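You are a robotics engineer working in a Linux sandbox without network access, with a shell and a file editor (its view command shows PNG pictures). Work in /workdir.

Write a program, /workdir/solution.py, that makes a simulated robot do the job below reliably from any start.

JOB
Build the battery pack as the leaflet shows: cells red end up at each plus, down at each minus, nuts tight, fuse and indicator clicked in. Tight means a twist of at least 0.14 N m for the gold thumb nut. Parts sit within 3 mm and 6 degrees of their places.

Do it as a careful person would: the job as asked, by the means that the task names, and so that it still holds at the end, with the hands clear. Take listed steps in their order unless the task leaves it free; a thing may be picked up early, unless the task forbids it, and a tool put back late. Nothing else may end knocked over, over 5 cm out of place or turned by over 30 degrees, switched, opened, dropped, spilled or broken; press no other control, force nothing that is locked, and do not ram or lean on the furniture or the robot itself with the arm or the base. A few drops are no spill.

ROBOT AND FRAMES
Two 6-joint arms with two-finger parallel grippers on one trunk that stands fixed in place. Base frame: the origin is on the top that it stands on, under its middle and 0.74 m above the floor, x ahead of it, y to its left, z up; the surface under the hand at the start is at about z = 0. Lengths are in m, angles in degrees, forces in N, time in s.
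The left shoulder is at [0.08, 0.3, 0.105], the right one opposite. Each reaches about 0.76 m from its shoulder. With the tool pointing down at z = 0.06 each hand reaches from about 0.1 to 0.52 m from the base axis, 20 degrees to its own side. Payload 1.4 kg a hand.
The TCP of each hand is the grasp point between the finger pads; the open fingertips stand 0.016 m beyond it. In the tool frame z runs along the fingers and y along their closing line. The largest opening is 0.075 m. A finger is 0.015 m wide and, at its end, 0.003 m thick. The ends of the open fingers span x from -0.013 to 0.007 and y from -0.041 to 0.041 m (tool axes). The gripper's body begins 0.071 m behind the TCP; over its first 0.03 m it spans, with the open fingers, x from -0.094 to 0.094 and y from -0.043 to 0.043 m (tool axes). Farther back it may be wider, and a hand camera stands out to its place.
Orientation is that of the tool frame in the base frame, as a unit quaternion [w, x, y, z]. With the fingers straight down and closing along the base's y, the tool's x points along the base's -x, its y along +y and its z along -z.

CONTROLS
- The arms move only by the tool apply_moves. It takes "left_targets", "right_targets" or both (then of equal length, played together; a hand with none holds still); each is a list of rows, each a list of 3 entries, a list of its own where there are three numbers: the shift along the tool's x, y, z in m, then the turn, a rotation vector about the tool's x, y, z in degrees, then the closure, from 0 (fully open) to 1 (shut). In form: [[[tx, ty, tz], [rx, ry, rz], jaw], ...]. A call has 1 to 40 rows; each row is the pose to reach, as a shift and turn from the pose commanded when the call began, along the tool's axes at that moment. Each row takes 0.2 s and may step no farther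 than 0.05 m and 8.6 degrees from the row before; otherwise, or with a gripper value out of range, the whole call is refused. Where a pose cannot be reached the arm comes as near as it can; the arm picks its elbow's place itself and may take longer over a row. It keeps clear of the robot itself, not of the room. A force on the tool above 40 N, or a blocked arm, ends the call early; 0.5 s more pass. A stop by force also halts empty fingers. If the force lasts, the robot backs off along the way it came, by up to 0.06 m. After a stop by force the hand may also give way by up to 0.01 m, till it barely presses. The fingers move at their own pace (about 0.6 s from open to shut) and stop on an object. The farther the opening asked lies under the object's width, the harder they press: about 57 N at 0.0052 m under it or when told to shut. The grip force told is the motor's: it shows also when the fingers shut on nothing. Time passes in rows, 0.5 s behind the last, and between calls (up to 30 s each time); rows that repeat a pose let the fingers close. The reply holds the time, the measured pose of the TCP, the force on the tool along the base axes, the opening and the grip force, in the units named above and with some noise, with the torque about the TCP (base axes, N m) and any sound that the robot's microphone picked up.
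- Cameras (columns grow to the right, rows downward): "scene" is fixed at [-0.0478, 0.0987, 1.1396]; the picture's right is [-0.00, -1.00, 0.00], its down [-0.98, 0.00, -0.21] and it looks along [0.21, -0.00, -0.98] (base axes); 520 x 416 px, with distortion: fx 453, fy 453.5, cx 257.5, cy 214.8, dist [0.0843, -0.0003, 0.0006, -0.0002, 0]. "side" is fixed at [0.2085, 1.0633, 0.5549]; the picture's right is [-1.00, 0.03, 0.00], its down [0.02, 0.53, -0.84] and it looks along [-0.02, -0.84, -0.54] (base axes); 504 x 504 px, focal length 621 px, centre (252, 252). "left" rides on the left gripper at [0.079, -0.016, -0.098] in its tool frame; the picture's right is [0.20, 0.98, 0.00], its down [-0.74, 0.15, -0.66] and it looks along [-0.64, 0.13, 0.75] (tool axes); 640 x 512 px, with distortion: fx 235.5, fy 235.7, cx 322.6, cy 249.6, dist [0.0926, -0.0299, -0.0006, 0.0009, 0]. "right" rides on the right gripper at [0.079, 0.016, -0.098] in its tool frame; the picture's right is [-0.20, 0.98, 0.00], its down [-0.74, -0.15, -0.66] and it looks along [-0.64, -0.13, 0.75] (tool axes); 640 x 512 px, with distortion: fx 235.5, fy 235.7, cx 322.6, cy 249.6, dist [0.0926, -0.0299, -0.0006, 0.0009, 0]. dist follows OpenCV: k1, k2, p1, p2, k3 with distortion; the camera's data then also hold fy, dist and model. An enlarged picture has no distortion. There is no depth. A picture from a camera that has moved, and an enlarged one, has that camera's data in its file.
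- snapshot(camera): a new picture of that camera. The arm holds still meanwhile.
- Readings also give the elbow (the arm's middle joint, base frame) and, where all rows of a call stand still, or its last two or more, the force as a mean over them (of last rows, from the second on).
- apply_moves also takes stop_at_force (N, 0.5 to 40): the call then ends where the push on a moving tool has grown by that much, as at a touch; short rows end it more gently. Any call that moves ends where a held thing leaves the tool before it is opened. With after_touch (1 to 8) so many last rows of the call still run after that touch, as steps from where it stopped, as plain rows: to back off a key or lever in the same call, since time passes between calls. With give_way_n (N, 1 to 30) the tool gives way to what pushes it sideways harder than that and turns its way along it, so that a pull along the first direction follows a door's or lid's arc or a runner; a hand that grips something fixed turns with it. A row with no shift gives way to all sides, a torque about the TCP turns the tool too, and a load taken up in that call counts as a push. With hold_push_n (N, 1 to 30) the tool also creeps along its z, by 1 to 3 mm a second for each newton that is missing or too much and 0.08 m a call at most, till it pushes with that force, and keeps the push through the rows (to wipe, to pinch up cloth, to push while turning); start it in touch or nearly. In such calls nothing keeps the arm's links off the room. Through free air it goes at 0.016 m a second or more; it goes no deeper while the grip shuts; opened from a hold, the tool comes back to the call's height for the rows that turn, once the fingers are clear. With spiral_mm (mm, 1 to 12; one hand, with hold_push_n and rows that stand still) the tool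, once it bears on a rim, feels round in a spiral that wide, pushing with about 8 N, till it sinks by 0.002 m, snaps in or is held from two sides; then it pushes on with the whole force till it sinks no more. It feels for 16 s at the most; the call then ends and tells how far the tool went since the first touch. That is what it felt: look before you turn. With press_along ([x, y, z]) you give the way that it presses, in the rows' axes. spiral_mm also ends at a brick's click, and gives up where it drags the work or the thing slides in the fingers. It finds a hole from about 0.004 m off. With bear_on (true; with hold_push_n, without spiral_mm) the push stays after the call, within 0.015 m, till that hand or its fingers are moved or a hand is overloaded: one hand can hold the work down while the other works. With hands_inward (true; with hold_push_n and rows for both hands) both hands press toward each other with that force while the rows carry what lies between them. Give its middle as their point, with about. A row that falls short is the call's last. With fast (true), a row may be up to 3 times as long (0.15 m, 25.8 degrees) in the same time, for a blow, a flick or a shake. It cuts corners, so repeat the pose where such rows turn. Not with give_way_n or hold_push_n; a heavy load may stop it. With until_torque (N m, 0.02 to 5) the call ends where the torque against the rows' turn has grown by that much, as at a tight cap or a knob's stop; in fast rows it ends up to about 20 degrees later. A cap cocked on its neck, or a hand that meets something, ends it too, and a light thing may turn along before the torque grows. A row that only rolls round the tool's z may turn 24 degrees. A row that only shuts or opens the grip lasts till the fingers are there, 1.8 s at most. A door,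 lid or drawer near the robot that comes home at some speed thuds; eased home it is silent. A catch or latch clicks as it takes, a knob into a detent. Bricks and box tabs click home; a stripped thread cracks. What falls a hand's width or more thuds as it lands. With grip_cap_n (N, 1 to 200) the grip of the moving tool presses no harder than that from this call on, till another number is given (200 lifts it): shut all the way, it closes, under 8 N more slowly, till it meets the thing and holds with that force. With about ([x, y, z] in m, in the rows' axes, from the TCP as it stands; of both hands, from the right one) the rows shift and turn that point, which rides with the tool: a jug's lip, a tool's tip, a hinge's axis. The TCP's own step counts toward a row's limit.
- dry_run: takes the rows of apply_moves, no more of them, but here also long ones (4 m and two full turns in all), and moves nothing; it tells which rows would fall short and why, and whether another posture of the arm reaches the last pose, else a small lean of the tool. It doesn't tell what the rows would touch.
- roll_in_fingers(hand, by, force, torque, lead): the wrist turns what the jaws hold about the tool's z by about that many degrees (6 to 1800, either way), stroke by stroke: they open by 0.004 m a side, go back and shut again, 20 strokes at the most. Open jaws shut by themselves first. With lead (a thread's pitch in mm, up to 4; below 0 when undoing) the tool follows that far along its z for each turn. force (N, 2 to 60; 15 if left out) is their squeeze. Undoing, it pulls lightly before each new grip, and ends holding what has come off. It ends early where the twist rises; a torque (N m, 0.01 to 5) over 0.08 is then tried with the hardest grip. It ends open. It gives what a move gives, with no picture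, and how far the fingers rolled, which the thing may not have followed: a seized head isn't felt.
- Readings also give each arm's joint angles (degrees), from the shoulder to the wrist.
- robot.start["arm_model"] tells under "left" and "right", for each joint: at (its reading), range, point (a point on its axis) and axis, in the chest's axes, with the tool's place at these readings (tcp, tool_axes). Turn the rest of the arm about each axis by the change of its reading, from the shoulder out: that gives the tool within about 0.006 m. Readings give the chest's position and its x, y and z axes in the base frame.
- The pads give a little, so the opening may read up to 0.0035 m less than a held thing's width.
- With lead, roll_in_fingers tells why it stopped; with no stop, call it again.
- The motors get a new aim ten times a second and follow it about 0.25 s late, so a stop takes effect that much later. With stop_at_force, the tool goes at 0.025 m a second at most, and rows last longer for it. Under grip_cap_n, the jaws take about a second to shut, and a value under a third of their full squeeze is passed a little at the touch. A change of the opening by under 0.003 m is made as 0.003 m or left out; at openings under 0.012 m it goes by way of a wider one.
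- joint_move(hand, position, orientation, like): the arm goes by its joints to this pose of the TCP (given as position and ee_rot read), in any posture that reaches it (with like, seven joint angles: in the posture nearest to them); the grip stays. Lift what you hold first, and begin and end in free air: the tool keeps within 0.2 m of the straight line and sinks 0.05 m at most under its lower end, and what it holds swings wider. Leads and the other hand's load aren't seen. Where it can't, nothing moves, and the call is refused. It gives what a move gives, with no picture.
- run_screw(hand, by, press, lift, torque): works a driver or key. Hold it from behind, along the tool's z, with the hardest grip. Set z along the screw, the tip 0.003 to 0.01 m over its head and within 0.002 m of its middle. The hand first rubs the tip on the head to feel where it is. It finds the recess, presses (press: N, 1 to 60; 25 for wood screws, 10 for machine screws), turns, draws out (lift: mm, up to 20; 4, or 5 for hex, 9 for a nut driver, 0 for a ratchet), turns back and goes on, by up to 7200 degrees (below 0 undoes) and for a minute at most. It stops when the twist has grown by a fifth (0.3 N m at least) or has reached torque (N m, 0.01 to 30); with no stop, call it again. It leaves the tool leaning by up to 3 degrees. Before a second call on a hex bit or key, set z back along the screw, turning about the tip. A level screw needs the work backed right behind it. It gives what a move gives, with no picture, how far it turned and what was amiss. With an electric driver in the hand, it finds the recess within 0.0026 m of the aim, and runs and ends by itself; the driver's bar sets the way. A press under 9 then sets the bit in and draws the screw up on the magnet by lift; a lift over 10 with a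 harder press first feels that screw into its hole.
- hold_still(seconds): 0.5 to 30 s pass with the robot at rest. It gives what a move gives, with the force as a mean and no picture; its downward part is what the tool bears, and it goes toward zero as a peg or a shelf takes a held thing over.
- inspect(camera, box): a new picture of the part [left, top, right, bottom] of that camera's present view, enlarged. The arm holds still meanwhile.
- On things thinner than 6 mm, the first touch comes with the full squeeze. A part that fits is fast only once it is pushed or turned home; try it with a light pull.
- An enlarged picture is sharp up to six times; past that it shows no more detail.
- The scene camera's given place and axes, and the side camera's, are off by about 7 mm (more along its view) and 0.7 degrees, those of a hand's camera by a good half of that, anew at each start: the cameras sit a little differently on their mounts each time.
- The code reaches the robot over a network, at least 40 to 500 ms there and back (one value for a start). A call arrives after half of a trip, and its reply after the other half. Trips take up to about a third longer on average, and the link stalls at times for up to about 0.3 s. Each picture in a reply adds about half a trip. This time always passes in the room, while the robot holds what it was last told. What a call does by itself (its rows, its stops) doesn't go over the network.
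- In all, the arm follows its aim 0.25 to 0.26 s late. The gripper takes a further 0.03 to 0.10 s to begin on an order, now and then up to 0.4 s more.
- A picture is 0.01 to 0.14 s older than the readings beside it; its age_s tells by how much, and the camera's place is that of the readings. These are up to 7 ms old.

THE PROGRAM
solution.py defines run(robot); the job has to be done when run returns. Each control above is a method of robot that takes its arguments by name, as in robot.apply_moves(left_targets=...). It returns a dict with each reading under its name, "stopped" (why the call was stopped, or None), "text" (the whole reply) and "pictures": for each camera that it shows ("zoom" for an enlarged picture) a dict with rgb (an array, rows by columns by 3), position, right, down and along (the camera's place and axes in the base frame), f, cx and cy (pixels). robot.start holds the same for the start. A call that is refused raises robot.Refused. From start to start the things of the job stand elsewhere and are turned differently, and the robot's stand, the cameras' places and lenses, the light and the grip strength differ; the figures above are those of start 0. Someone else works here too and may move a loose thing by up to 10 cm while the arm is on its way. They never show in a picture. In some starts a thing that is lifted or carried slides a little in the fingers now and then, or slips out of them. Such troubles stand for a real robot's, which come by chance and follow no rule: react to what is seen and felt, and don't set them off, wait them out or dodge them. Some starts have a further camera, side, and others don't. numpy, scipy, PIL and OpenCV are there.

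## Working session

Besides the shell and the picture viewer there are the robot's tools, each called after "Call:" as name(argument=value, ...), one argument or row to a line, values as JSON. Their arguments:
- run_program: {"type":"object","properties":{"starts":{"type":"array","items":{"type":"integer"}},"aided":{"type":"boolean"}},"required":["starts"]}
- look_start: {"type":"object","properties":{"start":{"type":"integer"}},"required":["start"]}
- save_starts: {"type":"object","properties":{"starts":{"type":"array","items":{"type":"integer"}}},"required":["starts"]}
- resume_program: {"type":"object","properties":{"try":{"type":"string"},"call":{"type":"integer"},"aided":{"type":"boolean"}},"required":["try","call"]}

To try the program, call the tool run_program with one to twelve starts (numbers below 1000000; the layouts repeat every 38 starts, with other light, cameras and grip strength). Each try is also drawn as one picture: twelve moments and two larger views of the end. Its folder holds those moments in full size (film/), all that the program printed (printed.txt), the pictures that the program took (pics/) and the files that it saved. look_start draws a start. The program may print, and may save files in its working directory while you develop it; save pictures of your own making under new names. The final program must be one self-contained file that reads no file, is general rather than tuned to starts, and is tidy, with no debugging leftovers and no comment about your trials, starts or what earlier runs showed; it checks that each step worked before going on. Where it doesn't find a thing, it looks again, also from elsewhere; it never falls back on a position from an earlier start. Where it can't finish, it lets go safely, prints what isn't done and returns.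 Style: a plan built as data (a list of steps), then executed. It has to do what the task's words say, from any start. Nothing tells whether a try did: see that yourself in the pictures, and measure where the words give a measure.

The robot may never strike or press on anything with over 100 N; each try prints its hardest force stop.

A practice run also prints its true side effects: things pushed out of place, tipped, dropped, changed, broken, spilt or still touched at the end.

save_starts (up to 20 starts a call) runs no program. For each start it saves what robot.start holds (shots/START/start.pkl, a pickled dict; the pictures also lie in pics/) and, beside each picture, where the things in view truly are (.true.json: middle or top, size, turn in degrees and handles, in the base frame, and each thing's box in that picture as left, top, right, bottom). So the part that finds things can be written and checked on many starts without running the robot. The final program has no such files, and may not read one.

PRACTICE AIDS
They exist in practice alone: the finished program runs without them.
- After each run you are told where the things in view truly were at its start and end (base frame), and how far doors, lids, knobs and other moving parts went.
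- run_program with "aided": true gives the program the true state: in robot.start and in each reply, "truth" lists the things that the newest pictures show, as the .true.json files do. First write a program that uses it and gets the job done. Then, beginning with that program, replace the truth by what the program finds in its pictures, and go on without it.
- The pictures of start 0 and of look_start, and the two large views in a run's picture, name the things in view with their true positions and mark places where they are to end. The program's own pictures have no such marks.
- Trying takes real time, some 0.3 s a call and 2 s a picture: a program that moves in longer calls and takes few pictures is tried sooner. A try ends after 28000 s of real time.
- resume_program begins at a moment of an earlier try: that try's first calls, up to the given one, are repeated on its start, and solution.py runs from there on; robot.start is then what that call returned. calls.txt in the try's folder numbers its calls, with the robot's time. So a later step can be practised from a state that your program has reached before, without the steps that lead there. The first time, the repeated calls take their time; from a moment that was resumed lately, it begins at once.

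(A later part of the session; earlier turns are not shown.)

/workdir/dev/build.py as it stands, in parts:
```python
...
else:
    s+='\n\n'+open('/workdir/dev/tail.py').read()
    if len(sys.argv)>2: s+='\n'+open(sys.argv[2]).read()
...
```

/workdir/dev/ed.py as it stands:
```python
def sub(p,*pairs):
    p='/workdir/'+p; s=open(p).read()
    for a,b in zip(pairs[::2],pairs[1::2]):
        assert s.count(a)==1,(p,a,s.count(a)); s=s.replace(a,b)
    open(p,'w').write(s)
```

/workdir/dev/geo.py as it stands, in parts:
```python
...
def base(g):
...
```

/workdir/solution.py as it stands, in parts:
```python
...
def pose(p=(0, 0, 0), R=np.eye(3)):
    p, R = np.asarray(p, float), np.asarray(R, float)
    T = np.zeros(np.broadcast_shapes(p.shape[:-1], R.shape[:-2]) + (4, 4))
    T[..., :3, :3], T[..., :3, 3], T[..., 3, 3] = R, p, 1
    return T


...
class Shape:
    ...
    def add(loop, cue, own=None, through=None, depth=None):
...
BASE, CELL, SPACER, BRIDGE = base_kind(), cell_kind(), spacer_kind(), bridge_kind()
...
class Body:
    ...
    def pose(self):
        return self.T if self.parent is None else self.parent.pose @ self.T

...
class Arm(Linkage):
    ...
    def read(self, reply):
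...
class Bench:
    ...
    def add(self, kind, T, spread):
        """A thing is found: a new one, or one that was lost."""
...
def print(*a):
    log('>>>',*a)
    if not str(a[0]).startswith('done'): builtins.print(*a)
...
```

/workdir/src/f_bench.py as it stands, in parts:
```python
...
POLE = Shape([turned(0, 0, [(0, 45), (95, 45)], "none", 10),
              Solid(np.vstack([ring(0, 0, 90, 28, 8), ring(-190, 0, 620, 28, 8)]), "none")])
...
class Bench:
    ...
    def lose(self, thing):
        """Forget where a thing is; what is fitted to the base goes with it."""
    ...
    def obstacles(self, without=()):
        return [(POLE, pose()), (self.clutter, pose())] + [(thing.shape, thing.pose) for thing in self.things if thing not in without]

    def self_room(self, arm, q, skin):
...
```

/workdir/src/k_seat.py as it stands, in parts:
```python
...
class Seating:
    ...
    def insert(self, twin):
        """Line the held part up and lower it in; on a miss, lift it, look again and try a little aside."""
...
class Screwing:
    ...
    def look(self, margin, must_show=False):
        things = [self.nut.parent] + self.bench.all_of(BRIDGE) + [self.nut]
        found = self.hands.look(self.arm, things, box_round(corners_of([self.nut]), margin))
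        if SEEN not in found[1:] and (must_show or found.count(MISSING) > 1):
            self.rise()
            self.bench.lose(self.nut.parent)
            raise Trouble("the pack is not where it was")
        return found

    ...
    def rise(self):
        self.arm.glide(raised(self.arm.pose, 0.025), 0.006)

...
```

```bash
cd /workdir; cat > /tmp/e.py <<'EOF'
import sys; sys.path.insert(0,'/workdir/dev')
from ed import sub
sub('src/k_seat.py','''            self.rise()
            self.bench.lose(self.nut.parent)
''','''            self.bench.lose(self.nut.parent)
''')
sub('src/f_bench.py','''        return [(POLE, pose()), (self.clutter, pose())] + [(thing.shape, thing.pose) for thing in self.things if thing not in without]
''','''        """What the arms keep clear of; a lost pack counts where it last was."""
        things = self.things + [thing for base in self.lost if base.kind is BASE for thing in [base] + self.lost[base]]
        return [(POLE, pose()), (self.clutter, pose())] + [(thing.shape, thing.pose) for thing in things if thing not in without]
''')
EOF
python3 /tmp/e.py; cat src/h_plan.py; python3 dev/build.py; python3 -c "
import ast;ast.parse(open('solution.py').read())"; python3 -m pyflakes solution.py 2>&1 | head
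```

```text
import heapq
import itertools

from g_eyes import *

# ------------------------------------------------- which hand holds it how

JAW_SPARE = 0.016
HOVER, AIR_BACK = 0.035, 0.04
EXCHANGE_COST, SLANT_COST = 5.0, 40.0


def in_mm(length):
    return int(round(length / MM))


def strain(room):
    """The cost of coming so near a joint's limit (degrees)."""
    return np.where(room > JOINT_ROOM, np.maximum(9 - room, 0) ** 2 / 25 + 0.2 / (1 + np.abs(room) / 10), np.inf)


def crowding(room):
    """The cost of having so little room (m)."""
    return np.where(room > -0.0012, (np.maximum(0.005 - room, 0) / 0.003) ** 2, np.inf)


def backed(T, way):
    return T @ pose((0, 0, -way))


def raised(T, way):
    return shifted(T, way * Z)


class Hold:
    """An arm's grip on a part that is at a place; grasp is the tool's pose in the part's frame."""

    def __init__(self, arm, grip, place, twin, cost):
        self.arm, self.grip, self.place, self.twin, self.cost = arm, grip, place, twin, cost
        self.grasp = twin @ grip.T
        self.tool = place @ self.grasp
        self.opening = grip.width + JAW_SPARE
        self.in_air = False


class Planner:
    """Finds the holds by which a part gets from where it is to its seat, changing hands or grips if it must."""

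    def __init__(self, bench, thing):
        self.bench, self.thing, self.kind = bench, thing, thing.kind
        self.obstacles = bench.obstacles([thing])
        self.banks, self.tables = {}, {}

    def strains(self, arm, grip, places, away, way):
        """For each place and twin of the part, the strain of holding it there and going so far away."""
        tools = places[:, None] @ self.kind.twins @ grip.T
        cost = np.full(tools.shape[:2], np.inf)
        near = arm.chain.room(arm.chain.solve(tools)) > -7
        near[:, 1:] &= not grip.rough
        if near.any():
            q = arm.readings_for(np.stack([tools[near], away(tools[near], way)]))
            cost[near] = strain(arm.chain.room(q).min(0)) + np.abs(q[0, :, 5]) / 600
        return cost

    def crowded(self, hold, lift):
        """The cost of the want of room to take a part up from a place or to put it there, and of balks near it."""
        arm, room = hold.arm, self.bench.room
        q = arm.readings_for(np.array([raised(hold.tool, h) for h in (0, 0.012, 0.026, lift)]))
        least = room(arm, q, in_mm(hold.opening), self.obstacles + [(self.kind.shape, hold.place)]).min()
        if least > -0.0012:
            shut, load, mate = in_mm(hold.grip.width), (self.kind, inv(hold.grasp)), (PARKED, in_mm(FULL_OPENING))
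            least = min(least, room(arm, q[:1], shut, self.obstacles)[0], room(arm, q[-1:], shut, self.obstacles, load, mate)[0] + 0.003)
        return float(crowding(least)) + 1.5 * sum(gap(arm.chain.tool(barred), hold.tool)[0] < 0.1 for barred in arm.barred)

    def blinkered(self, hold):
        """Whether something stands between the hand's camera and the part as the hand comes down on it."""
        eye, middle = (raised(hold.tool, 0.02) @ hold.arm.camera.T)[:3, 3], carry(hold.place, self.kind.shape.middle)
        ray = np.linspace(middle, eye, 24)[None, 4:]
        return nearest(ray, np.zeros(1), [(thing.shape, thing.pose) for thing in self.bench.pack()])[0] < 0.003

    def misgiving(self, arm, grip):
        """The cost of a grip, which grows each time that one like it has let the arm down."""
        def alike(other):
            return abs(other.width - grip.width) < 0.004 and min(gap(twin @ other.T, grip.T)[1] for twin in self.kind.twins) < 25

        return grip.cost + 2.5 * sum(each is arm and alike(other) for each, other in self.bench.misgivings)

    def hold_at(self, arm, grip, place, lift):
        """The best of an arm's holds with one grip at a place."""
        cost = self.strains(arm, grip, place[None], raised, lift)[0]
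        best = None
        for k in np.argsort(cost):
            if cost[k] >= (best.cost if best else np.inf):
                break
            hold = Hold(arm, grip, place, self.kind.twins[k], cost[k])
            hold.cost += self.crowded(hold, lift)
            if hold.cost < (best.cost if best else np.inf):
                best = hold
        return best

    def bank(self, where):
        """Places at which the part may change hands."""
        if where not in self.banks:
            rng = self.bench.rng
            if where == "air":
                count = 12000 // len(self.kind.twins) + 600
                middles = rng.uniform([0.16, -0.14, 0.11], [0.42, 0.14, 0.26], (count, 3))
                places = pose(middles, Rotation.random(count, rng).as_matrix()) @ pose(-self.kind.shape.middle)
            else:
                rest = min(self.kind.rests, key=lambda rest: angle(rest[2, :3], self.thing.pose[2, :3]))
                if self.kind is FUSE or self.kind in (CELL, SPACER, BRIDGE) and abs(rest[2, 2]) < 0.5:
                    rest = self.kind.rests[0]
                yaws = [0] if self.kind.round else range(0, 360 // len(self.kind.twins), 20)
                places = np.array([flat(x, y, 0, yaw) @ rest for x, y in self.bench.free_spots(self.kind) for yaw in yaws])
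            self.banks[where] = places.reshape(-1, 4, 4)
        return self.banks[where]

    def table(self, where, arm, grip):
        key = (where, arm, grip)
        if key not in self.tables:
            away, way = (backed, AIR_BACK) if where == "air" else (raised, HOVER)
            self.tables[key] = self.strains(arm, grip, self.bank(where), away, way)
        return self.tables[key]

    def on_table(self, giver, taker):
        """The holds for standing the part on a free spot and taking it anew."""
        cost = self.table("table", *giver).min(1, initial=np.inf) + self.table("table", *taker).min(1, initial=np.inf)
        best = (np.inf, None, None)
        for k in np.argsort(cost)[:6]:
            if cost[k] + 0.3 < best[0]:
                put = self.hold_at(*giver, self.bank("table")[k], HOVER)
                take = put and self.hold_at(*taker, self.bank("table")[k], HOVER)
                if take and put.cost + take.cost < best[0]:
                    best = (put.cost + take.cost, put, take)
        return best

    def hands_apart(self, giver, taker):
        """For each twin of the taker's grip, the cost of the want of room between the hands and round the part."""
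        (first, held), (second, grip) = giver, taker
        tools = self.kind.twins @ grip.T
        least = np.inf
        for shut, wide in ((held.width, grip.width + JAW_SPARE), (held.width + JAW_SPARE, grip.width)):
            skin, margins = hand_skin(second.side, in_mm(wide))
            others = [(hand_shape(first.side, in_mm(shut)), held.T)] + [(self.kind.shape, pose())] * (wide > grip.width)
            least = np.minimum(least, nearest(spread_over(tools, skin), margins, others) - 0.002)
        return crowding(least - 0.004 * (np.abs(tools[:, :3, 1] @ held.T[:3, 1]) > 0.95))

    def in_air(self, giver, taker):
        """The holds for passing the part from hand to hand."""
        best = (np.inf, None, None)
        apart = self.hands_apart(giver, taker)
        if np.isinf(apart).all():
            return best
        twins, count = self.kind.twins, len(self.kind.twins)
        gives, takes = self.table("air", *giver), self.table("air", *taker)
        useful = np.flatnonzero(np.isfinite(gives.min(1) + takes.min(1)))
        cost = gives[useful, :, None] + takes[useful, None, :] + apart[(np.arange(count) - np.arange(count)[:, None]) % count]
        cost += 4 * self.bank("air")[useful, 2, 3][:, None, None]
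        pairs = cost.reshape(len(useful), count * count)
        for k in np.argsort(pairs.min(1))[:12]:
            i, j = divmod(pairs[k].argmin(), count)
            if pairs[k].min() + 0.3 < best[0]:
                place = self.bank("air")[useful[k]] @ twins[i]
                give, take = Hold(*giver, place, twins[0], 0), Hold(*taker, place, twins[(j - i) % count], 0)
                total = pairs[k].min() + self.crowded_in_air(give, take)
                best = min(best, (total, give, take), key=lambda option: option[0])
        return best

    def crowded_in_air(self, give, take):
        q = [hold.arm.readings_for(np.array([hold.tool, backed(hold.tool, AIR_BACK)])) for hold in (give, take)]
        least = np.inf
        for hold, own, mate, theirs in ((give, q[0], take, q[1]), (take, q[1], give, q[0])):
            wide, load = in_mm(hold.opening), (self.kind, inv(hold.grasp))
            least = min(least, self.bench.room(hold.arm, own, wide, self.obstacles, load).min() - 0.012,
                        self.bench.room(hold.arm, own, wide, [], None, (theirs[0], in_mm(mate.grip.width))).min())
        return float(crowding(least))

    def rough_grips(self):
        """Grips from all round on a small part as it lies."""
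        corners = carry(self.thing.pose, self.kind.shape.corners)
        middle, low = carry(self.thing.pose, self.kind.shape.middle), corners[:, 2].min()
        for yaw, tilt in itertools.product(range(0, 360, 15), (0, 15, -15, 30, -30, -45, -60)):
            across = (corners - middle) @ rot(Z, yaw)[:, 1]
            grip = pinch(np.r_[middle[:2], low + 0.006] / MM, yaw, tilt, 2 * np.abs(across).max() / MM, depth=2.5 - abs(tilt) / 30)
            if grip.width < FULL_OPENING - JAW_SPARE:
                yield Grip(inv(self.thing.pose) @ grip.T, grip.width, grip.depth, abs(tilt) / 30 + grip.width / 0.01, rough=True)

    def first_holds(self, grips):
        holds = list(filter(None, (self.hold_at(arm, grip, self.thing.pose, HOVER) for grip in grips for arm in self.bench.arms)))
        for hold in holds:
            hold.cost += self.misgiving(hold.arm, hold.grip) + 4 * self.blinkered(hold)
        return holds

    def letting_go(self, arm, grip):
        """A hold in which the part, or the fingers, just touch a free spot, however it will lie."""
        rng, spots = self.bench.rng, self.bench.free_spots(self.kind)
        unhandy = np.abs(np.linalg.norm(spots - arm.chain.foot[:2], axis=1) - 0.3) + rng.uniform(0, 0.08, len(spots))
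        for tilt, spot in itertools.product((0, 30, -30, 60, -60), spots[unhandy.argsort()[:40]]):
            tool = pose((0, 0, 0), rot(Z, rng.uniform(0, 360)) @ rot(Y, tilt) @ DOWN)
            points = np.vstack([carry(inv(grip.T), self.kind.shape.corners), hand_shape(arm.side, in_mm(grip.width)).solids[0].corners])
            hold = self.hold_at(arm, grip, shifted(tool, np.r_[spot, -carry(tool, points)[:, 2].min()]) @ inv(grip.T), HOVER)
            if hold:
                return hold
        raise Trouble(f"there is no place to put the {self.kind.name} down")

    def chain(self, seat, lift, firm):
        """The cheapest holds, in turn, from where the part is to the seat: taken, then given up and taken anew, then seated.

        A part that needs a firm push is best seated with an upright tool."""
        arms, thing = self.bench.arms, self.thing
        holder = thing.parent if isinstance(thing.parent, Arm) else None
        nodes = [(arm, grip) for arm in arms for grip in self.kind.grips]
        if holder:
            grip = holder.grip_now()
            starts = [Hold(holder, grip, thing.pose, np.eye(4), grip.cost)]
        else:
            starts = self.first_holds(self.kind.grips) or self.first_holds(self.kind.edge_grips) or sorted(
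                self.first_holds(self.rough_grips()), key=lambda hold: hold.cost)[:6]
        last = nodes + [(holder, starts[0].grip)] if holder and not holder.grip.rough else nodes
        ends = {node: self.hold_at(*node, seat, lift) for node in last}
        ends = {node: hold for node, hold in ends.items() if hold}
        costs = {node: self.misgiving(*node) for node in last}
        for hold in ends.values():
            hold.cost += firm * SLANT_COST * (1 - hold.tool[2, 2] ** 2) ** 2
        if not starts or not ends:
            raise Trouble(f"no hand can {'seat' if starts else 'take'} the {self.kind.name}")
        least = min(hold.cost + costs[node] for node, hold in ends.items())

        def to_go(node):
            return min(ends[node].cost if node in ends else np.inf, EXCHANGE_COST + least)

        order = itertools.count()
        queue = [(hold.cost + to_go((hold.arm, hold.grip)), next(order), hold.cost, [hold], None) for hold in starts]
        heapq.heapify(queue)
        reached, tried, best = set(), 0, (np.inf, None)
        while queue and queue[0][0] + tried / 60 < best[0] and tried < 1500:
            _, _, cost, holds, coming = heapq.heappop(queue)
            node = (holds[-1].arm, holds[-1].grip)
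            if coming is None and node not in reached:
                reached.add(node)
                if node in ends and cost + ends[node].cost < best[0]:
                    best = (cost + ends[node].cost, holds + [ends[node]])
                for other in nodes if len(holds) < 7 else ():
                    for way in (self.in_air,) * (other[0] is not node[0] and not node[1].rough) + (self.on_table,):
                        rough = cost + EXCHANGE_COST + costs[other] + 0.5
                        heapq.heappush(queue, (rough + to_go(other), next(order), cost, holds, (way, other)))
            elif coming is not None and coming[1] not in reached:
                way, other = coming
                extra, give, take = way(node, other)
                tried += 1
                if take:
                    give.in_air = way == self.in_air
                    cost += EXCHANGE_COST + costs[other] + extra
                    heapq.heappush(queue, (cost + to_go(other), next(order), cost, holds + [give, take], None))
        self.tried = tried
        if best[1] is None:
            raise Trouble(f"no way was found to bring the {self.kind.name} to its seat")
        self.total = best[0]
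        return best[1]
3074 lines
python3.13: No module named pyflakes
```

```bash
cd /workdir; cat > dev/lint.py <<'EOF'
"""Undefined globals, unused globals/imports, attributes used but never defined."""
import ast,sys,dis,builtins,types,re
src=open(sys.argv[1]).read(); code=compile(src,'s','exec'); ns={'__name__':'s'}
import os; os.chdir('/tmp'); exec(code,ns)
used=set(); attrs=set()
def walk(c):
    for i in dis.get_instructions(c):
        if i.opname in('LOAD_GLOBAL','LOAD_NAME'): used.add(i.argval)
    for k in c.co_consts:
        if isinstance(k,types.CodeType): walk(k)
walk(code)
tree=ast.parse(src)
cls={n.name for c in ast.walk(tree) if isinstance(c,ast.ClassDef) for n in c.body if isinstance(n,ast.FunctionDef)}
print('undefined',sorted(n for n in used if n not in ns and not hasattr(builtins,n) and n not in cls))
print('unused',sorted(n for n in ns if n not in used and not n.startswith('__')))
load={n.attr for n in ast.walk(tree) if isinstance(n,ast.Attribute) and isinstance(n.ctx,ast.Load)}
store={n.attr for n in ast.walk(tree) if isinstance(n,ast.Attribute) and isinstance(n.ctx,ast.Store)}
print('methods never used',sorted(m for m in cls if m not in load and not m.startswith('__')))
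print('attrs never read',sorted(store-load))
print('long lines',[k+1 for k,l in enumerate(src.split('\n')) if len(l)>140])
EOF
python3 dev/build.py clean; OMP_NUM_THREADS=1 python3 dev/lint.py solution.py; python3 dev/build.py
```

```text
2925 lines
undefined []
unused ['run']
methods never used ['click_in', 'screw_on']
attrs never read []
long lines []
3074 lines
```

Call:
run_program(
  starts=[61,66,70,72,74,75,76,78,81,85,88,94],
)

```text
start 61: the program ran to its end; ended at 2830 s after 2065 calls; force stops 0; side effects: none; picture: runs/055_start61/film.png
truly, at the start (base frame, m): pack base middle [0.355, -0.024, 0.046], turned -109.0 degrees; lithium cell middle [0.361, -0.271, 0.037], turned -76.0 degrees; lithium cell middle [0.373, -0.321, 0.037], turned -76.0 degrees; lithium cell middle [0.385, -0.372, 0.037], turned -76.0 degrees; lithium cell middle [0.413, -0.258, 0.037], turned -76.0 degrees; lithium cell middle [0.425, -0.309, 0.037], turned -76.0 degrees; lithium cell middle [0.437, -0.359, 0.037], turned -76.0 degrees; spacer frame middle [0.362, 0.232, 0.02], turned -76.0 degrees; contact bridge middle [0.429, 0.249, 0.021], turned -76.0 degrees; gold thumb nut middle [0.201, -0.222, 0.007], turned 104.0 degrees; gold thumb nut middle [0.223, -0.304, 0.007], turned -74.0 degrees; plug-in fuse middle [0.101, 0.172, 0.005], turned 175.0 degrees; charge indicator middle [0.251, -0.072, 0.008], turned -92.0 degrees; cell block middle [0.399, -0.315, 0.008], turned -76.0 degrees; frame rest middle [0.395, 0.241, 0.008], turned -76.0 degrees; fuse holder middle [0.255, 0.175, 0.005], turned -90.0 degrees
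truly, at the end (base frame, m): pack base middle [0.34, -0.016, 0.046], turned -87.0 degrees; lithium cell middle [0.34, -0.005, 0.04], turned -15.0 degrees; lithium cell middle [0.343, -0.074, 0.041], turned 178.0 degrees; lithium cell middle [0.341, -0.028, 0.041], turned -179.0 degrees; lithium cell middle [0.337, 0.041, 0.04], turned -1.0 degrees; lithium cell middle [0.342, -0.051, 0.041], turned -15.0 degrees; lithium cell middle [0.339, 0.018, 0.04], turned -102.0 degrees; spacer frame middle [0.34, -0.017, 0.052], turned -87.0 degrees; contact bridge middle [0.34, -0.017, 0.078], turned -87.0 degrees; gold thumb nut middle [0.337, 0.066, 0.089], turned 22.0 degrees; gold thumb nut middle [0.344, -0.098, 0.089], turned -34.0 degrees; plug-in fuse middle [0.338, 0.019, 0.088], turned 93.0 degrees; charge indicator middle [0.341, -0.047, 0.087], turned -87.0 degrees; signal generator middle [0.325, 0.675, 0.048], turned -90.0 degrees; fuse holder middle [0.255, 0.175, 0.005], turned -90.0 degrees; keypad board middle [0.29, -0.685, 0.027], turned -90.0 degrees
cell red end down at minus 1: the right arm was stopped: stopped in row 7 (right hand): the held thing left the tool; the commanded pose is now the measured one
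cell red end down at minus 3: no way was found to bring the cell to its seat
cell red end down at minus 3: the cell was moved to where it can be gripped
cell red end down at minus 3: the left arm was stopped: row 1 (row 1: the arm would meet the other arm; short by 0.017 m and 2.0 degrees)
nut 2 on its stud: the fingers shut to 0 mm on the nut
nut 2 on its stud: the pack is not where it was
fuse clicked in: the base is not where it was
indicator clicked in: the indicator does not go in
indicator clicked in: the indicator has not clicked in
END calls 2065 t 2829.8 real 4024

start 66: the program ran to its end; ended at 1450 s after 1304 calls; force stops 0; side effects: none; picture: runs/055_start66/film.png
truly, at the start (base frame, m): pack base middle [0.301, 0.049, 0.046], turned -20.0 degrees; lithium cell middle [0.357, -0.102, 0.037], turned -117.0 degrees; lithium cell middle [0.334, -0.149, 0.037], turned -117.0 degrees; lithium cell middle [0.31, -0.195, 0.037], turned -117.0 degrees; lithium cell middle [0.405, -0.127, 0.037], turned -117.0 degrees; lithium cell middle [0.382, -0.173, 0.037], turned -117.0 degrees; lithium cell middle [0.358, -0.219, 0.037], turned -117.0 degrees; spacer frame middle [0.323, 0.293, 0.02], turned -91.0 degrees; contact bridge middle [0.393, 0.291, 0.021], turned -91.0 degrees; gold thumb nut middle [0.148, 0.014, 0.007], turned 8.0 degrees; gold thumb nut middle [0.253, -0.107, 0.007], turned -56.0 degrees; plug-in fuse middle [0.157, 0.337, 0.005], turned -111.0 degrees; charge indicator middle [0.338, 0.153, 0.008], turned -20.0 degrees; frame rest middle [0.358, 0.292, 0.008], turned -91.0 degrees; fuse holder middle [0.255, 0.275, 0.005], turned -90.0 degrees; cell block middle [0.358, -0.161, 0.008], turned -117.0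 degrees
truly, at the end (base frame, m): pack base middle [0.3, 0.048, 0.046], turned -18.0 degrees; lithium cell middle [0.246, 0.065, 0.041], turned -74.0 degrees; lithium cell middle [0.289, 0.051, 0.04], turned -89.0 degrees; lithium cell middle [0.311, 0.044, 0.04], turned 39.0 degrees; lithium cell middle [0.333, 0.037, 0.04], turned -104.0 degrees; lithium cell middle [0.267, 0.058, 0.04], turned -96.0 degrees; lithium cell middle [0.355, 0.03, 0.04], turned -25.0 degrees; spacer frame middle [0.3, 0.047, 0.052], turned 163.0 degrees; contact bridge middle [0.3, 0.048, 0.078], turned -17.0 degrees; gold thumb nut middle [0.222, 0.073, 0.089], turned -55.0 degrees; gold thumb nut middle [0.378, 0.023, 0.089], turned 79.0 degrees; plug-in fuse middle [0.265, 0.059, 0.088], turned -17.0 degrees; charge indicator middle [0.329, 0.039, 0.087], turned -17.0 degrees; fuse holder middle [0.255, 0.275, 0.005], turned -90.0 degrees; keypad board middle [0.29, -0.585, 0.027], turned -90.0 degrees; plate rest middle [0.33, -0.585, 0.009], turned -90.0 degrees
fuse clicked in: the fuse was moved to where it can be gripped
END calls 1304 t 1449.5 real 2185

start 70: the program ran to its end; ended at 1811 s after 1213 calls; force stops 0; side effects: none; picture: runs/055_start70/film.png
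truly, at the start (base frame, m): pack base middle [0.229, 0.158, 0.046], turned 8.0 degrees; lithium cell middle [0.388, 0.01, 0.037], turned -101.0 degrees; lithium cell middle [0.379, -0.041, 0.037], turned -101.0 degrees; lithium cell middle [0.22, -0.119, 0.033], turned 80.0 degrees; lithium cell middle [0.441, 0.0, 0.037], turned -101.0 degrees; lithium cell middle [0.432, -0.051, 0.037], turned -101.0 degrees; lithium cell middle [0.304, -0.18, 0.033], turned -29.0 degrees; spacer frame middle [0.36, 0.345, 0.02], turned -106.0 degrees; contact bridge middle [0.427, 0.326, 0.021], turned -106.0 degrees; gold thumb nut middle [0.29, -0.004, 0.007], turned 177.0 degrees; gold thumb nut middle [0.218, -0.011, 0.007], turned -114.0 degrees; plug-in fuse middle [0.176, 0.36, 0.005], turned -95.0 degrees; charge indicator middle [0.159, 0.244, 0.008], turned -71.0 degrees; frame rest middle [0.394, 0.335, 0.008], turned -106.0 degrees; fuse holder middle [0.255, 0.375, 0.005], turned -90.0 degrees; switch plate middle [0.37, -0.485, 0.021], turned -90.0 degrees
truly, at the end (base frame, m): pack base middle [0.228, 0.157, 0.046], turned 8.0 degrees; lithium cell middle [0.262, 0.162, 0.04], turned -2.0 degrees; lithium cell middle [0.195, 0.152, 0.04], turned -101.0 degrees; lithium cell middle [0.172, 0.149, 0.041], turned -3.0 degrees; lithium cell middle [0.24, 0.159, 0.04], turned 124.0 degrees; lithium cell middle [0.285, 0.165, 0.04], turned -42.0 degrees; lithium cell middle [0.217, 0.156, 0.04], turned 9.0 degrees; spacer frame middle [0.228, 0.157, 0.052], turned -172.0 degrees; contact bridge middle [0.228, 0.157, 0.078], turned 8.0 degrees; gold thumb nut middle [0.31, 0.168, 0.089], turned 166.0 degrees; gold thumb nut middle [0.147, 0.146, 0.089], turned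 -148.0 degrees; plug-in fuse middle [0.192, 0.152, 0.088], turned -172.0 degrees; charge indicator middle [0.257, 0.161, 0.088], turned 6.0 degrees; fuse holder middle [0.255, 0.375, 0.005], turned -90.0 degrees; keypad board middle [0.29, -0.485, 0.027], turned -90.0 degrees; plate rest middle [0.33, -0.485, 0.009], turned -90.0 degrees
END calls 1213 t 1810.8 real 2389

start 72: the program ran to its end; ended at 1461 s after 1367 calls; force stops 0; side effects: none; picture: runs/055_start72/film.png
truly, at the start (base frame, m): pack base middle [0.308, -0.047, 0.046], turned 177.0 degrees; lithium cell middle [0.352, -0.154, 0.037], turned -115.0 degrees; lithium cell middle [0.33, -0.201, 0.037], turned -115.0 degrees; lithium cell middle [0.308, -0.248, 0.037], turned -115.0 degrees; lithium cell middle [0.401, -0.176, 0.037], turned -115.0 degrees; lithium cell middle [0.379, -0.223, 0.037], turned -115.0 degrees; lithium cell middle [0.357, -0.271, 0.037], turned -115.0 degrees; spacer frame middle [0.278, 0.185, 0.02], turned -86.0 degrees; contact bridge middle [0.348, 0.19, 0.021], turned -86.0 degrees; gold thumb nut middle [0.124, -0.112, 0.007], turned -122.0 degrees; gold thumb nut middle [0.185, -0.199, 0.007], turned 14.0 degrees; plug-in fuse middle [0.155, 0.275, 0.005], turned -157.0 degrees; charge indicator middle [0.133, 0.118, 0.011], turned 138.0 degrees; cell block middle [0.355, -0.212, 0.008], turned -115.0 degrees; frame rest middle [0.313, 0.187, 0.008], turned -86.0 degrees; fuse holder middle [0.18, 0.144, 0.005], turned -112.0 degrees
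truly, at the end (base frame, m): pack base middle [0.308, -0.047, 0.046], turned 176.0 degrees; lithium cell middle [0.365, -0.051, 0.04], turned 1.0 degrees; lithium cell middle [0.319, -0.047, 0.04], turned 1.0 degrees; lithium cell middle [0.296, -0.046, 0.041], turned -25.0 degrees; lithium cell middle [0.273, -0.045, 0.04], turned -44.0 degrees; lithium cell middle [0.342, -0.049, 0.04], turned -26.0 degrees; lithium cell middle [0.25, -0.043, 0.041], turned -23.0 degrees; spacer frame middle [0.307, -0.047, 0.052], turned -4.0 degrees; contact bridge middle [0.307, -0.047, 0.078], turned 176.0 degrees; gold thumb nut middle [0.389, -0.053, 0.089], turned -155.0 degrees; gold thumb nut middle [0.226, -0.041, 0.089], turned 11.0 degrees; plug-in fuse middle [0.343, -0.049, 0.088], turned 176.0 degrees; charge indicator middle [0.277, -0.044, 0.087], turned 176.0 degrees; keypad board middle [0.24, -0.635, 0.027], turned -90.0 degrees; plate rest middle [0.28, -0.635, 0.009], turned -90.0 degrees; switch plate middle [0.32, -0.635, 0.021], turned -90.0 degrees
fuse clicked in: the fuse was moved to where it can be gripped
END calls 1367 t 1461.0 real 2138

start 74: the program ran to its end; ended at 1377 s after 1246 calls; force stops 0; side effects: none; picture: runs/055_start74/film.png
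truly, at the start (base frame, m): pack base middle [0.31, 0.038, 0.046], turned 36.0 degrees; lithium cell middle [0.338, -0.182, 0.037], turned -67.0 degrees; lithium cell middle [0.358, -0.23, 0.037], turned -67.0 degrees; lithium cell middle [0.378, -0.278, 0.037], turned -67.0 degrees; lithium cell middle [0.388, -0.161, 0.037], turned -67.0 degrees; lithium cell middle [0.408, -0.209, 0.037], turned -67.0 degrees; lithium cell middle [0.428, -0.257, 0.037], turned -67.0 degrees; spacer frame middle [0.326, 0.283, 0.02], turned -77.0 degrees; contact bridge middle [0.394, 0.299, 0.021], turned -77.0 degrees; gold thumb nut middle [0.146, -0.097, 0.007], turned 167.0 degrees; gold thumb nut middle [0.25, -0.245, 0.007], turned -64.0 degrees; plug-in fuse middle [0.214, 0.364, 0.005], turned 102.0 degrees; charge indicator middle [0.207, 0.218, 0.008], turned 17.0 degrees; frame rest middle [0.36, 0.291, 0.008], turned -77.0 degrees; cell block middle [0.383, -0.22, 0.008], turned -67.0 degrees; fuse holder middle [0.255, 0.275, 0.005], turned -90.0 degrees
truly, at the end (base frame, m): pack base middle [0.308, 0.04, 0.046], turned 34.0 degrees; lithium cell middle [0.299, 0.033, 0.041], turned -33.0 degrees; lithium cell middle [0.28, 0.02, 0.041], turned -79.0 degrees; lithium cell middle [0.356, 0.072, 0.04], turned -47.0 degrees; lithium cell middle [0.261, 0.007, 0.041], turned -34.0 degrees; lithium cell middle [0.337, 0.059, 0.041], turned -33.0 degrees; lithium cell middle [0.318, 0.046, 0.041], turned -3.0 degrees; spacer frame middle [0.308, 0.04, 0.052], turned -146.0 degrees; contact bridge middle [0.308, 0.04, 0.078], turned 34.0 degrees; gold thumb nut middle [0.241, -0.007, 0.09], turned -128.0 degrees; gold thumb nut middle [0.376, 0.086, 0.089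], turned -154.0 degrees; plug-in fuse middle [0.278, 0.02, 0.088], turned 34.0 degrees; charge indicator middle [0.333, 0.057, 0.087], turned 34.0 degrees; keypad board middle [0.29, -0.585, 0.027], turned -90.0 degrees; fuse holder middle [0.255, 0.275, 0.005], turned -90.0 degrees; plate rest middle [0.33, -0.585, 0.009], turned -90.0 degrees
END calls 1246 t 1376.5 real 1882

start 75: the program ran to its end; ended at 1802 s after 1373 calls; force stops 0; side effects: none; picture: runs/055_start75/film.png
truly, at the start (base frame, m): pack base middle [0.18, 0.055, 0.046], turned -99.0 degrees; lithium cell middle [0.292, -0.05, 0.037], turned -64.0 degrees; lithium cell middle [0.314, -0.097, 0.037], turned -64.0 degrees; lithium cell middle [0.337, -0.144, 0.037], turned -64.0 degrees; lithium cell middle [0.341, -0.026, 0.037], turned -64.0 degrees; lithium cell middle [0.363, -0.073, 0.037], turned -64.0 degrees; lithium cell middle [0.321, -0.304, 0.033], turned 1.0 degrees; spacer frame middle [0.368, 0.209, 0.02], turned -88.0 degrees; contact bridge middle [0.438, 0.212, 0.021], turned -88.0 degrees; gold thumb nut middle [0.117, -0.092, 0.007], turned 104.0 degrees; gold thumb nut middle [0.269, -0.224, 0.007], turned -105.0 degrees; plug-in fuse middle [0.158, 0.351, 0.005], turned 109.0 degrees; charge indicator middle [0.157, 0.202, 0.008], turned -47.0 degrees; frame rest middle [0.403, 0.21, 0.008], turned -88.0 degrees; fuse holder middle [0.255, 0.275, 0.005], turned -90.0 degrees; cell block middle [0.339, -0.085, 0.008], turned -64.0 degrees
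truly, at the end (base frame, m): pack base middle [0.188, 0.054, 0.046], turned -101.0 degrees; lithium cell middle [0.2, 0.11, 0.04], turned -155.0 degrees; lithium cell middle [0.181, 0.021, 0.04], turned -31.0 degrees; lithium cell middle [0.177, -0.002, 0.041], turned -112.0 degrees; lithium cell middle [0.191, 0.066, 0.04], turned -171.0 degrees; lithium cell middle [0.195, 0.088, 0.04], turned -67.0 degrees; lithium cell middle [0.186, 0.043, 0.04], turned 107.0 degrees; spacer frame middle [0.188, 0.054, 0.052], turned -101.0 degrees; contact bridge middle [0.188, 0.054, 0.078], turned -102.0 degrees; gold thumb nut middle [0.205, 0.135, 0.089], turned 41.0 degrees; gold thumb nut middle [0.172, -0.026, 0.089], turned -44.0 degrees; plug-in fuse middle [0.195, 0.09, 0.088], turned -102.0 degrees; charge indicator middle [0.182, 0.025, 0.087], turned -102.0 degrees; fuse holder middle [0.255, 0.275, 0.005], turned -90.0 degrees; keypad board middle [0.29, -0.585, 0.027], turned -90.0 degrees; plate rest middle [0.33, -0.585, 0.009], turned -90.0 degrees
spacer over the cells: the left arm was stopped: stopped in row 7 (left hand): the held thing left the tool; the commanded pose is now the measured one
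fuse clicked in: the left arm was stopped: stopped in row 7 (left hand): the held thing left the tool; the commanded pose is now the measured one
fuse clicked in: the fuse was moved to where it can be gripped
END calls 1373 t 1801.5 real 2382

start 76: the program ran to its end; ended at 1502 s after 1277 calls; force stops 0; side effects: none; picture: runs/055_start76/film.png
truly, at the start (base frame, m): pack base middle [0.321, 0.236, 0.046], turned 44.0 degrees; lithium cell middle [0.256, 0.032, 0.037], turned -71.0 degrees; lithium cell middle [0.272, -0.017, 0.037], turned -71.0 degrees; lithium cell middle [0.289, -0.066, 0.037], turned -71.0 degrees; lithium cell middle [0.307, 0.049, 0.037], turned -71.0 degrees; lithium cell middle [0.323, 0.0, 0.037], turned -71.0 degrees; lithium cell middle [0.34, -0.049, 0.037], turned -71.0 degrees; spacer frame middle [0.343, 0.529, 0.02], turned -98.0 degrees; contact bridge middle [0.412, 0.519, 0.021], turned -98.0 degrees; gold thumb nut middle [0.132, 0.168, 0.007], turned 106.0 degrees; gold thumb nut middle [0.179, -0.039, 0.007], turned 81.0 degrees; plug-in fuse middle [0.184, 0.363, 0.005], turned -141.0 degrees; charge indicator middle [0.167, 0.26, 0.008], turned 158.0 degrees; switch plate middle [0.37, -0.385, 0.021], turned -90.0 degrees; plate rest middle [0.33, -0.385, 0.009], turned -90.0 degrees; keypad board middle [0.29, -0.385, 0.027], turned -90.0 degrees
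truly, at the end (base frame, m): pack base middle [0.318, 0.237, 0.046], turned 43.0 degrees; lithium cell middle [0.31, 0.23, 0.041], turned -28.0 degrees; lithium cell middle [0.293, 0.214, 0.041], turned 38.0 degrees; lithium cell middle [0.36, 0.277, 0.04], turned -156.0 degrees; lithium cell middle [0.277, 0.198, 0.041], turned -28.0 degrees; lithium cell middle [0.343, 0.261, 0.04], turned -89.0 degrees; lithium cell middle [0.327, 0.246, 0.041], turned 54.0 degrees; spacer frame middle [0.318, 0.237, 0.052], turned -137.0 degrees; contact bridge middle [0.318, 0.237, 0.078], turned 43.0 degrees; gold thumb nut middle [0.258, 0.181, 0.09], turned 152.0 degrees; gold thumb nut middle [0.379, 0.293, 0.089], turned 98.0 degrees; plug-in fuse middle [0.291, 0.213, 0.088], turned 43.0 degrees; charge indicator middle [0.34, 0.258, 0.087], turned 43.0 degrees; fuse holder middle [0.255, 0.475, 0.005], turned -90.0 degrees; keypad board middle [0.29, -0.385, 0.027], turned -90.0 degrees; plate rest middle [0.33, -0.385, 0.009], turned -90.0 degrees
indicator clicked in: the indicator was moved to where it can be gripped
END calls 1277 t 1502.1 real 2080

start 78: the program ran to its end; ended at 1447 s after 1425 calls; force stops 0; side effects: none; picture: runs/055_start78/film.png
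truly, at the start (base frame, m): pack base middle [0.356, 0.07, 0.046], turned 4.0 degrees; lithium cell middle [0.268, -0.072, 0.033], turned 95.0 degrees; lithium cell middle [0.347, -0.167, 0.037], turned -75.0 degrees; lithium cell middle [0.361, -0.217, 0.037], turned -75.0 degrees; lithium cell middle [0.386, -0.103, 0.037], turned -75.0 degrees; lithium cell middle [0.399, -0.153, 0.037], turned -75.0 degrees; lithium cell middle [0.413, -0.203, 0.037], turned -75.0 degrees; spacer frame middle [0.353, 0.265, 0.02], turned -98.0 degrees; contact bridge middle [0.422, 0.256, 0.021], turned -98.0 degrees; gold thumb nut middle [0.261, -0.224, 0.007], turned -92.0 degrees; gold thumb nut middle [0.123, -0.186, 0.007], turned 115.0 degrees; plug-in fuse middle [0.203, 0.304, 0.005], turned -86.0 degrees; charge indicator middle [0.159, 0.135, 0.008], turned 114.0 degrees; frame rest middle [0.388, 0.26, 0.008], turned -98.0 degrees; cell block middle [0.373, -0.16, 0.008], turned -75.0 degrees; fuse holder middle [0.255, 0.225, 0.005], turned -90.0 degrees
truly, at the end (base frame, m): pack base middle [0.355, 0.072, 0.046], turned 2.0 degrees; lithium cell middle [0.297, 0.07, 0.041], turned 143.0 degrees; lithium cell middle [0.32, 0.07, 0.041], turned -43.0 degrees; lithium cell middle [0.412, 0.074, 0.04], turned -59.0 degrees; lithium cell middle [0.344, 0.071, 0.041], turned -57.0 degrees; lithium cell middle [0.389, 0.073, 0.04], turned -57.0 degrees; lithium cell middle [0.366, 0.072, 0.041], turned -58.0 degrees; spacer frame middle [0.355, 0.072, 0.052], turned -178.0 degrees; contact bridge middle [0.355, 0.072, 0.078], turned 2.0 degrees; gold thumb nut middle [0.273, 0.069, 0.09], turned -153.0 degrees; gold thumb nut middle [0.437, 0.075, 0.089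], turned -84.0 degrees; plug-in fuse middle [0.319, 0.071, 0.088], turned 2.0 degrees; charge indicator middle [0.385, 0.073, 0.087], turned 2.0 degrees; blue plug middle [0.201, 0.679, 0.007], turned -90.0 degrees; fuse holder middle [0.255, 0.225, 0.005], turned -90.0 degrees; keypad board middle [0.29, -0.635, 0.027], turned -90.0 degrees
END calls 1425 t 1446.7 real 2099

start 81: the program ran to its end; ended at 1646 s after 1254 calls; force stops 0; side effects: none; picture: runs/055_start81/film.png
truly, at the start (base frame, m): pack base middle [0.312, -0.031, 0.046], turned 4.0 degrees; lithium cell middle [0.398, -0.216, 0.037], turned -108.0 degrees; lithium cell middle [0.382, -0.265, 0.037], turned -108.0 degrees; lithium cell middle [0.365, -0.315, 0.037], turned -108.0 degrees; lithium cell middle [0.449, -0.233, 0.037], turned -108.0 degrees; lithium cell middle [0.433, -0.282, 0.037], turned -108.0 degrees; lithium cell middle [0.416, -0.332, 0.037], turned -108.0 degrees; spacer frame middle [0.315, 0.242, 0.02], turned -89.0 degrees; contact bridge middle [0.385, 0.242, 0.021], turned -89.0 degrees; gold thumb nut middle [0.091, -0.169, 0.007], turned -29.0 degrees; gold thumb nut middle [0.289, -0.341, 0.007], turned -22.0 degrees; plug-in fuse middle [0.191, 0.302, 0.005], turned 178.0 degrees; charge indicator middle [0.092, 0.164, 0.008], turned -146.0 degrees; cell block middle [0.407, -0.274, 0.008], turned -108.0 degrees; frame rest middle [0.35, 0.242, 0.008], turned -89.0 degrees; fuse holder middle [0.255, 0.175, 0.005], turned -90.0 degrees
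truly, at the end (base frame, m): pack base middle [0.311, -0.03, 0.046], turned 4.0 degrees; lithium cell middle [0.254, -0.035, 0.04], turned -149.0 degrees; lithium cell middle [0.346, -0.028, 0.04], turned -75.0 degrees; lithium cell middle [0.323, -0.03, 0.04], turned -37.0 degrees; lithium cell middle [0.3, -0.031, 0.04], turned -179.0 degrees; lithium cell middle [0.278, -0.033, 0.04], turned -7.0 degrees; lithium cell middle [0.369, -0.026, 0.04], turned -37.0 degrees; spacer frame middle [0.312, -0.03, 0.052], turned 4.0 degrees; contact bridge middle [0.311, -0.03, 0.078], turned 4.0 degrees; gold thumb nut middle [0.393, -0.025, 0.089], turned -161.0 degrees; gold thumb nut middle [0.23, -0.036, 0.089], turned -10.0 degrees; plug-in fuse middle [0.275, -0.032, 0.088], turned -176.0 degrees; charge indicator middle [0.341, -0.028, 0.087], turned 4.0 degrees; blue plug middle [0.201, 0.629, 0.007], turned -90.0 degrees; signal generator middle [0.325, 0.675, 0.048], turned -90.0 degrees; frame rest middle [0.35, 0.242, 0.008], turned -89.0 degrees
nut 2 on its stud: the right arm was stopped: row 4 (row 4: the arm would meet the robot's body; short by 0.004 m and 0.0 degrees)
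END calls 1254 t 1646.0 real 2396

start 85: the program ran to its end; ended at 2821 s after 3212 calls; force stops 0; side effects: none; picture: runs/055_start85/film.png
truly, at the start (base frame, m): pack base middle [0.307, 0.094, 0.046], turned 136.0 degrees; lithium cell middle [0.281, -0.108, 0.037], turned -83.0 degrees; lithium cell middle [0.287, -0.16, 0.037], turned -83.0 degrees; lithium cell middle [0.293, -0.212, 0.037], turned -83.0 degrees; lithium cell middle [0.334, -0.102, 0.037], turned -83.0 degrees; lithium cell middle [0.341, -0.154, 0.037], turned -83.0 degrees; lithium cell middle [0.347, -0.205, 0.037], turned -83.0 degrees; spacer frame middle [0.305, 0.302, 0.02], turned -94.0 degrees; contact bridge middle [0.375, 0.297, 0.021], turned -94.0 degrees; gold thumb nut middle [0.089, -0.016, 0.007], turned -58.0 degrees; gold thumb nut middle [0.049, -0.131, 0.007], turned -80.0 degrees; plug-in fuse middle [0.071, 0.43, 0.005], turned 46.0 degrees; charge indicator middle [0.166, 0.225, 0.008], turned -73.0 degrees; frame rest middle [0.34, 0.3, 0.008], turned -94.0 degrees; cell block middle [0.314, -0.157, 0.008], turned -83.0 degrees; fuse holder middle [0.205, 0.325, 0.005], turned -90.0 degrees
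truly, at the end (base frame, m): pack base middle [0.309, 0.095, 0.046], turned 138.0 degrees; lithium cell middle [0.335, 0.072, 0.04], turned -79.0 degrees; lithium cell middle [0.266, 0.133, 0.041], turned -33.0 degrees; lithium cell middle [0.351, 0.057, 0.04], turned -65.0 degrees; lithium cell middle [0.283, 0.118, 0.041], turned -50.0 degrees; lithium cell middle [0.301, 0.103, 0.041], turned -79.0 degrees; spacer frame middle [0.309, 0.095, 0.052], turned 138.0 degrees; contact bridge middle [0.309, 0.096, 0.078], turned 138.0 degrees; gold thumb nut middle [0.369, 0.04, 0.089], turned -13.0 degrees; gold thumb nut middle [0.248, 0.15, 0.09], turned -26.0 degrees; plug-in fuse middle [0.323, 0.301, 0.017], turned 78.0 degrees; charge indicator middle [0.166, 0.225, 0.008], turned -73.0 degrees; keypad board middle [0.24, -0.535, 0.027], turned -90.0 degrees; fuse holder middle [0.205, 0.325, 0.005], turned -90.0 degrees; plate rest middle [0.28, -0.535, 0.009], turned -90.0 degrees; switch plate middle [0.32, -0.535, 0.021], turned -90.0 degrees
fuse clicked in: the left arm was stopped: stopped in row 14 (left hand): the held thing left the tool; the commanded pose is now the measured one
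fuse clicked in: the fuse is not where it was
not found: fuse
fuse clicked in: no fuse is to be found
fuse clicked in: the fuse is not where it was
not found: fuse
fuse clicked in: no fuse is to be found
not found: fuse
fuse clicked in: no fuse is to be found
fuse clicked in: the fuse is not where it was
not found: fuse
fuse clicked in: no fuse is to be found
not found: fuse
fuse clicked in: no fuse is to be found
not found: fuse
fuse clicked in: no fuse is to be found
not found: fuse
fuse clicked in: no fuse is to be found
fuse clicked in: the fuse is not where it was
gave up: the fuse is not where it was
not done: fuse clicked in; indicator clicked in
END calls 3212 t 2820.8 real 3507

start 88: the program ran to its end; ended at 1383 s after 1381 calls; force stops 1, the hardest at 40 N; side effects: none; picture: runs/055_start88/film.png
truly, at the start (base frame, m): pack base middle [0.363, -0.17, 0.046], turned -55.0 degrees; lithium cell middle [0.265, -0.309, 0.037], turned -87.0 degrees; lithium cell middle [0.268, -0.361, 0.037], turned -87.0 degrees; lithium cell middle [0.271, -0.413, 0.037], turned -87.0 degrees; lithium cell middle [0.319, -0.306, 0.037], turned -87.0 degrees; lithium cell middle [0.322, -0.358, 0.037], turned -87.0 degrees; lithium cell middle [0.325, -0.41, 0.037], turned -87.0 degrees; spacer frame middle [0.36, 0.057, 0.02], turned -89.0 degrees; contact bridge middle [0.43, 0.058, 0.021], turned -89.0 degrees; gold thumb nut middle [0.158, -0.191, 0.007], turned -46.0 degrees; gold thumb nut middle [0.176, -0.329, 0.007], turned -30.0 degrees; plug-in fuse middle [0.198, 0.047, 0.005], turned -150.0 degrees; charge indicator middle [0.143, -0.029, 0.008], turned 92.0 degrees; cell block middle [0.295, -0.36, 0.008], turned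 -87.0 degrees; frame rest middle [0.395, 0.058, 0.008], turned -89.0 degrees; fuse holder middle [0.255, 0.075, 0.005], turned -90.0 degrees
truly, at the end (base frame, m): pack base middle [0.386, -0.17, 0.046], turned -59.0 degrees; lithium cell middle [0.381, -0.16, 0.04], turned -71.0 degrees; lithium cell middle [0.369, -0.141, 0.04], turned -131.0 degrees; lithium cell middle [0.417, -0.219, 0.04], turned -122.0 degrees; lithium cell middle [0.357, -0.121, 0.041], turned -176.0 degrees; lithium cell middle [0.405, -0.199, 0.04], turned -56.0 degrees; lithium cell middle [0.393, -0.18, 0.04], turned -137.0 degrees; spacer frame middle [0.387, -0.17, 0.052], turned 121.0 degrees; contact bridge middle [0.387, -0.17, 0.078], turned -59.0 degrees; gold thumb nut middle [0.344, -0.1, 0.089], turned 65.0 degrees; gold thumb nut middle [0.429, -0.24, 0.089], turned -78.0 degrees; plug-in fuse middle [0.368, -0.14, 0.088], turned -59.0 degrees; charge indicator middle [0.402, -0.196, 0.087], turned -59.0 degrees; blue plug middle [0.201, 0.529, 0.007], turned -90.0 degrees; cell block middle [0.295, -0.36, 0.008], turned -87.0 degrees; signal generator middle [0.325, 0.575, 0.048], turned -90.0 degrees
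nut 1 on its stud: the right arm was stopped: stopped in row 5 (right hand): the held thing left the tool; the commanded pose is now the measured one
indicator clicked in: the right arm was stopped: stopped in row 3 (right hand): the force on the tool passed its limit at 40 N (the readings are from after the stop); the commanded pose is now the measured one
indicator clicked in: the indicator has not clicked in
END calls 1381 t 1382.7 real 2179

start 94: the program ran to its end; ended at 727 s after 891 calls; force stops 0; side effects: none; picture: runs/055_start94/film.png
truly, at the start (base frame, m): pack base middle [0.278, 0.014, 0.046], turned -174.0 degrees; lithium cell middle [0.374, -0.119, 0.037], turned -74.0 degrees; lithium cell middle [0.388, -0.169, 0.037], turned -74.0 degrees; lithium cell middle [0.403, -0.219, 0.037], turned -74.0 degrees; lithium cell middle [0.426, -0.104, 0.037], turned -74.0 degrees; lithium cell middle [0.44, -0.154, 0.037], turned -74.0 degrees; lithium cell middle [0.455, -0.204, 0.037], turned -74.0 degrees; spacer frame middle [0.375, 0.226, 0.02], turned -85.0 degrees; contact bridge middle [0.445, 0.231, 0.021], turned -85.0 degrees; gold thumb nut middle [0.262, -0.084, 0.007], turned 60.0 degrees; gold thumb nut middle [0.309, -0.106, 0.007], turned -66.0 degrees; plug-in fuse middle [0.169, 0.165, 0.005], turned -103.0 degrees; charge indicator middle [0.299, 0.168, 0.008], turned -43.0 degrees; frame rest middle [0.41, 0.228, 0.008], turned -85.0 degrees; cell block middle [0.414, -0.161, 0.008], turned -74.0 degrees; fuse holder middle [0.255, 0.275, 0.005], turned -90.0 degrees
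truly, at the end (base frame, m): pack base middle [0.278, 0.014, 0.046], turned -174.0 degrees; lithium cell middle [0.336, 0.02, 0.041], turned -98.0 degrees; lithium cell middle [0.244, 0.01, 0.041], turned -27.0 degrees; lithium cell middle [0.123, 0.329, 0.009], turned 134.0 degrees; lithium cell middle [0.29, 0.015, 0.041], turned -52.0 degrees; lithium cell middle [0.313, 0.017, 0.041], turned 34.0 degrees; lithium cell middle [0.267, 0.013, 0.041], turned -85.0 degrees; spacer frame middle [0.375, 0.226, 0.02], turned -85.0 degrees; contact bridge middle [0.445, 0.231, 0.021], turned -85.0 degrees; gold thumb nut middle [0.262, -0.084, 0.007], turned 60.0 degrees; gold thumb nut middle [0.309, -0.106, 0.007], turned -66.0 degrees; plug-in fuse middle [0.169, 0.165, 0.005], turned -102.0 degrees; charge indicator middle [0.299, 0.168, 0.008], turned -43.0 degrees; fuse holder middle [0.255, 0.275, 0.005], turned -90.0 degrees; keypad board middle [0.29, -0.585, 0.027], turned -90.0 degrees; plate rest middle [0.33, -0.585, 0.009], turned -90.0 degrees
cell red end down at minus 2: the left arm was stopped: stopped in row 4 (left hand): the held thing left the tool; the commanded pose is now the measured one
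cell red end down at minus 2: the cell is not where it was
cell red end down at minus 3: no hand can take the cell
cell red end down at minus 3: no hand can take the cell
cell red end down at minus 3: no hand can take the cell
cell red end down at minus 3: no hand can take the cell
cell red end down at minus 3: no hand can take the cell
cell red end down at minus 3: no hand can take the cell
cell red end down at minus 3: no hand can take the cell
cell red end down at minus 3: the cell is not where it was
cell red end down at minus 3: the cell is not where it was
not found: cell
cell red end down at minus 3: no cell is to be found
cell red end down at minus 3: the cell is not where it was
cell red end down at minus 3: no hand can take the cell
gave up: no hand can take the cell
not done: cell red end down at minus 3; spacer over the cells; bridge on the cells; nut 1 on its stud; nut 2 on its stud; both nuts tight; fuse clicked in; indicator clicked in
END calls 891 t 727.1 real 1108
```

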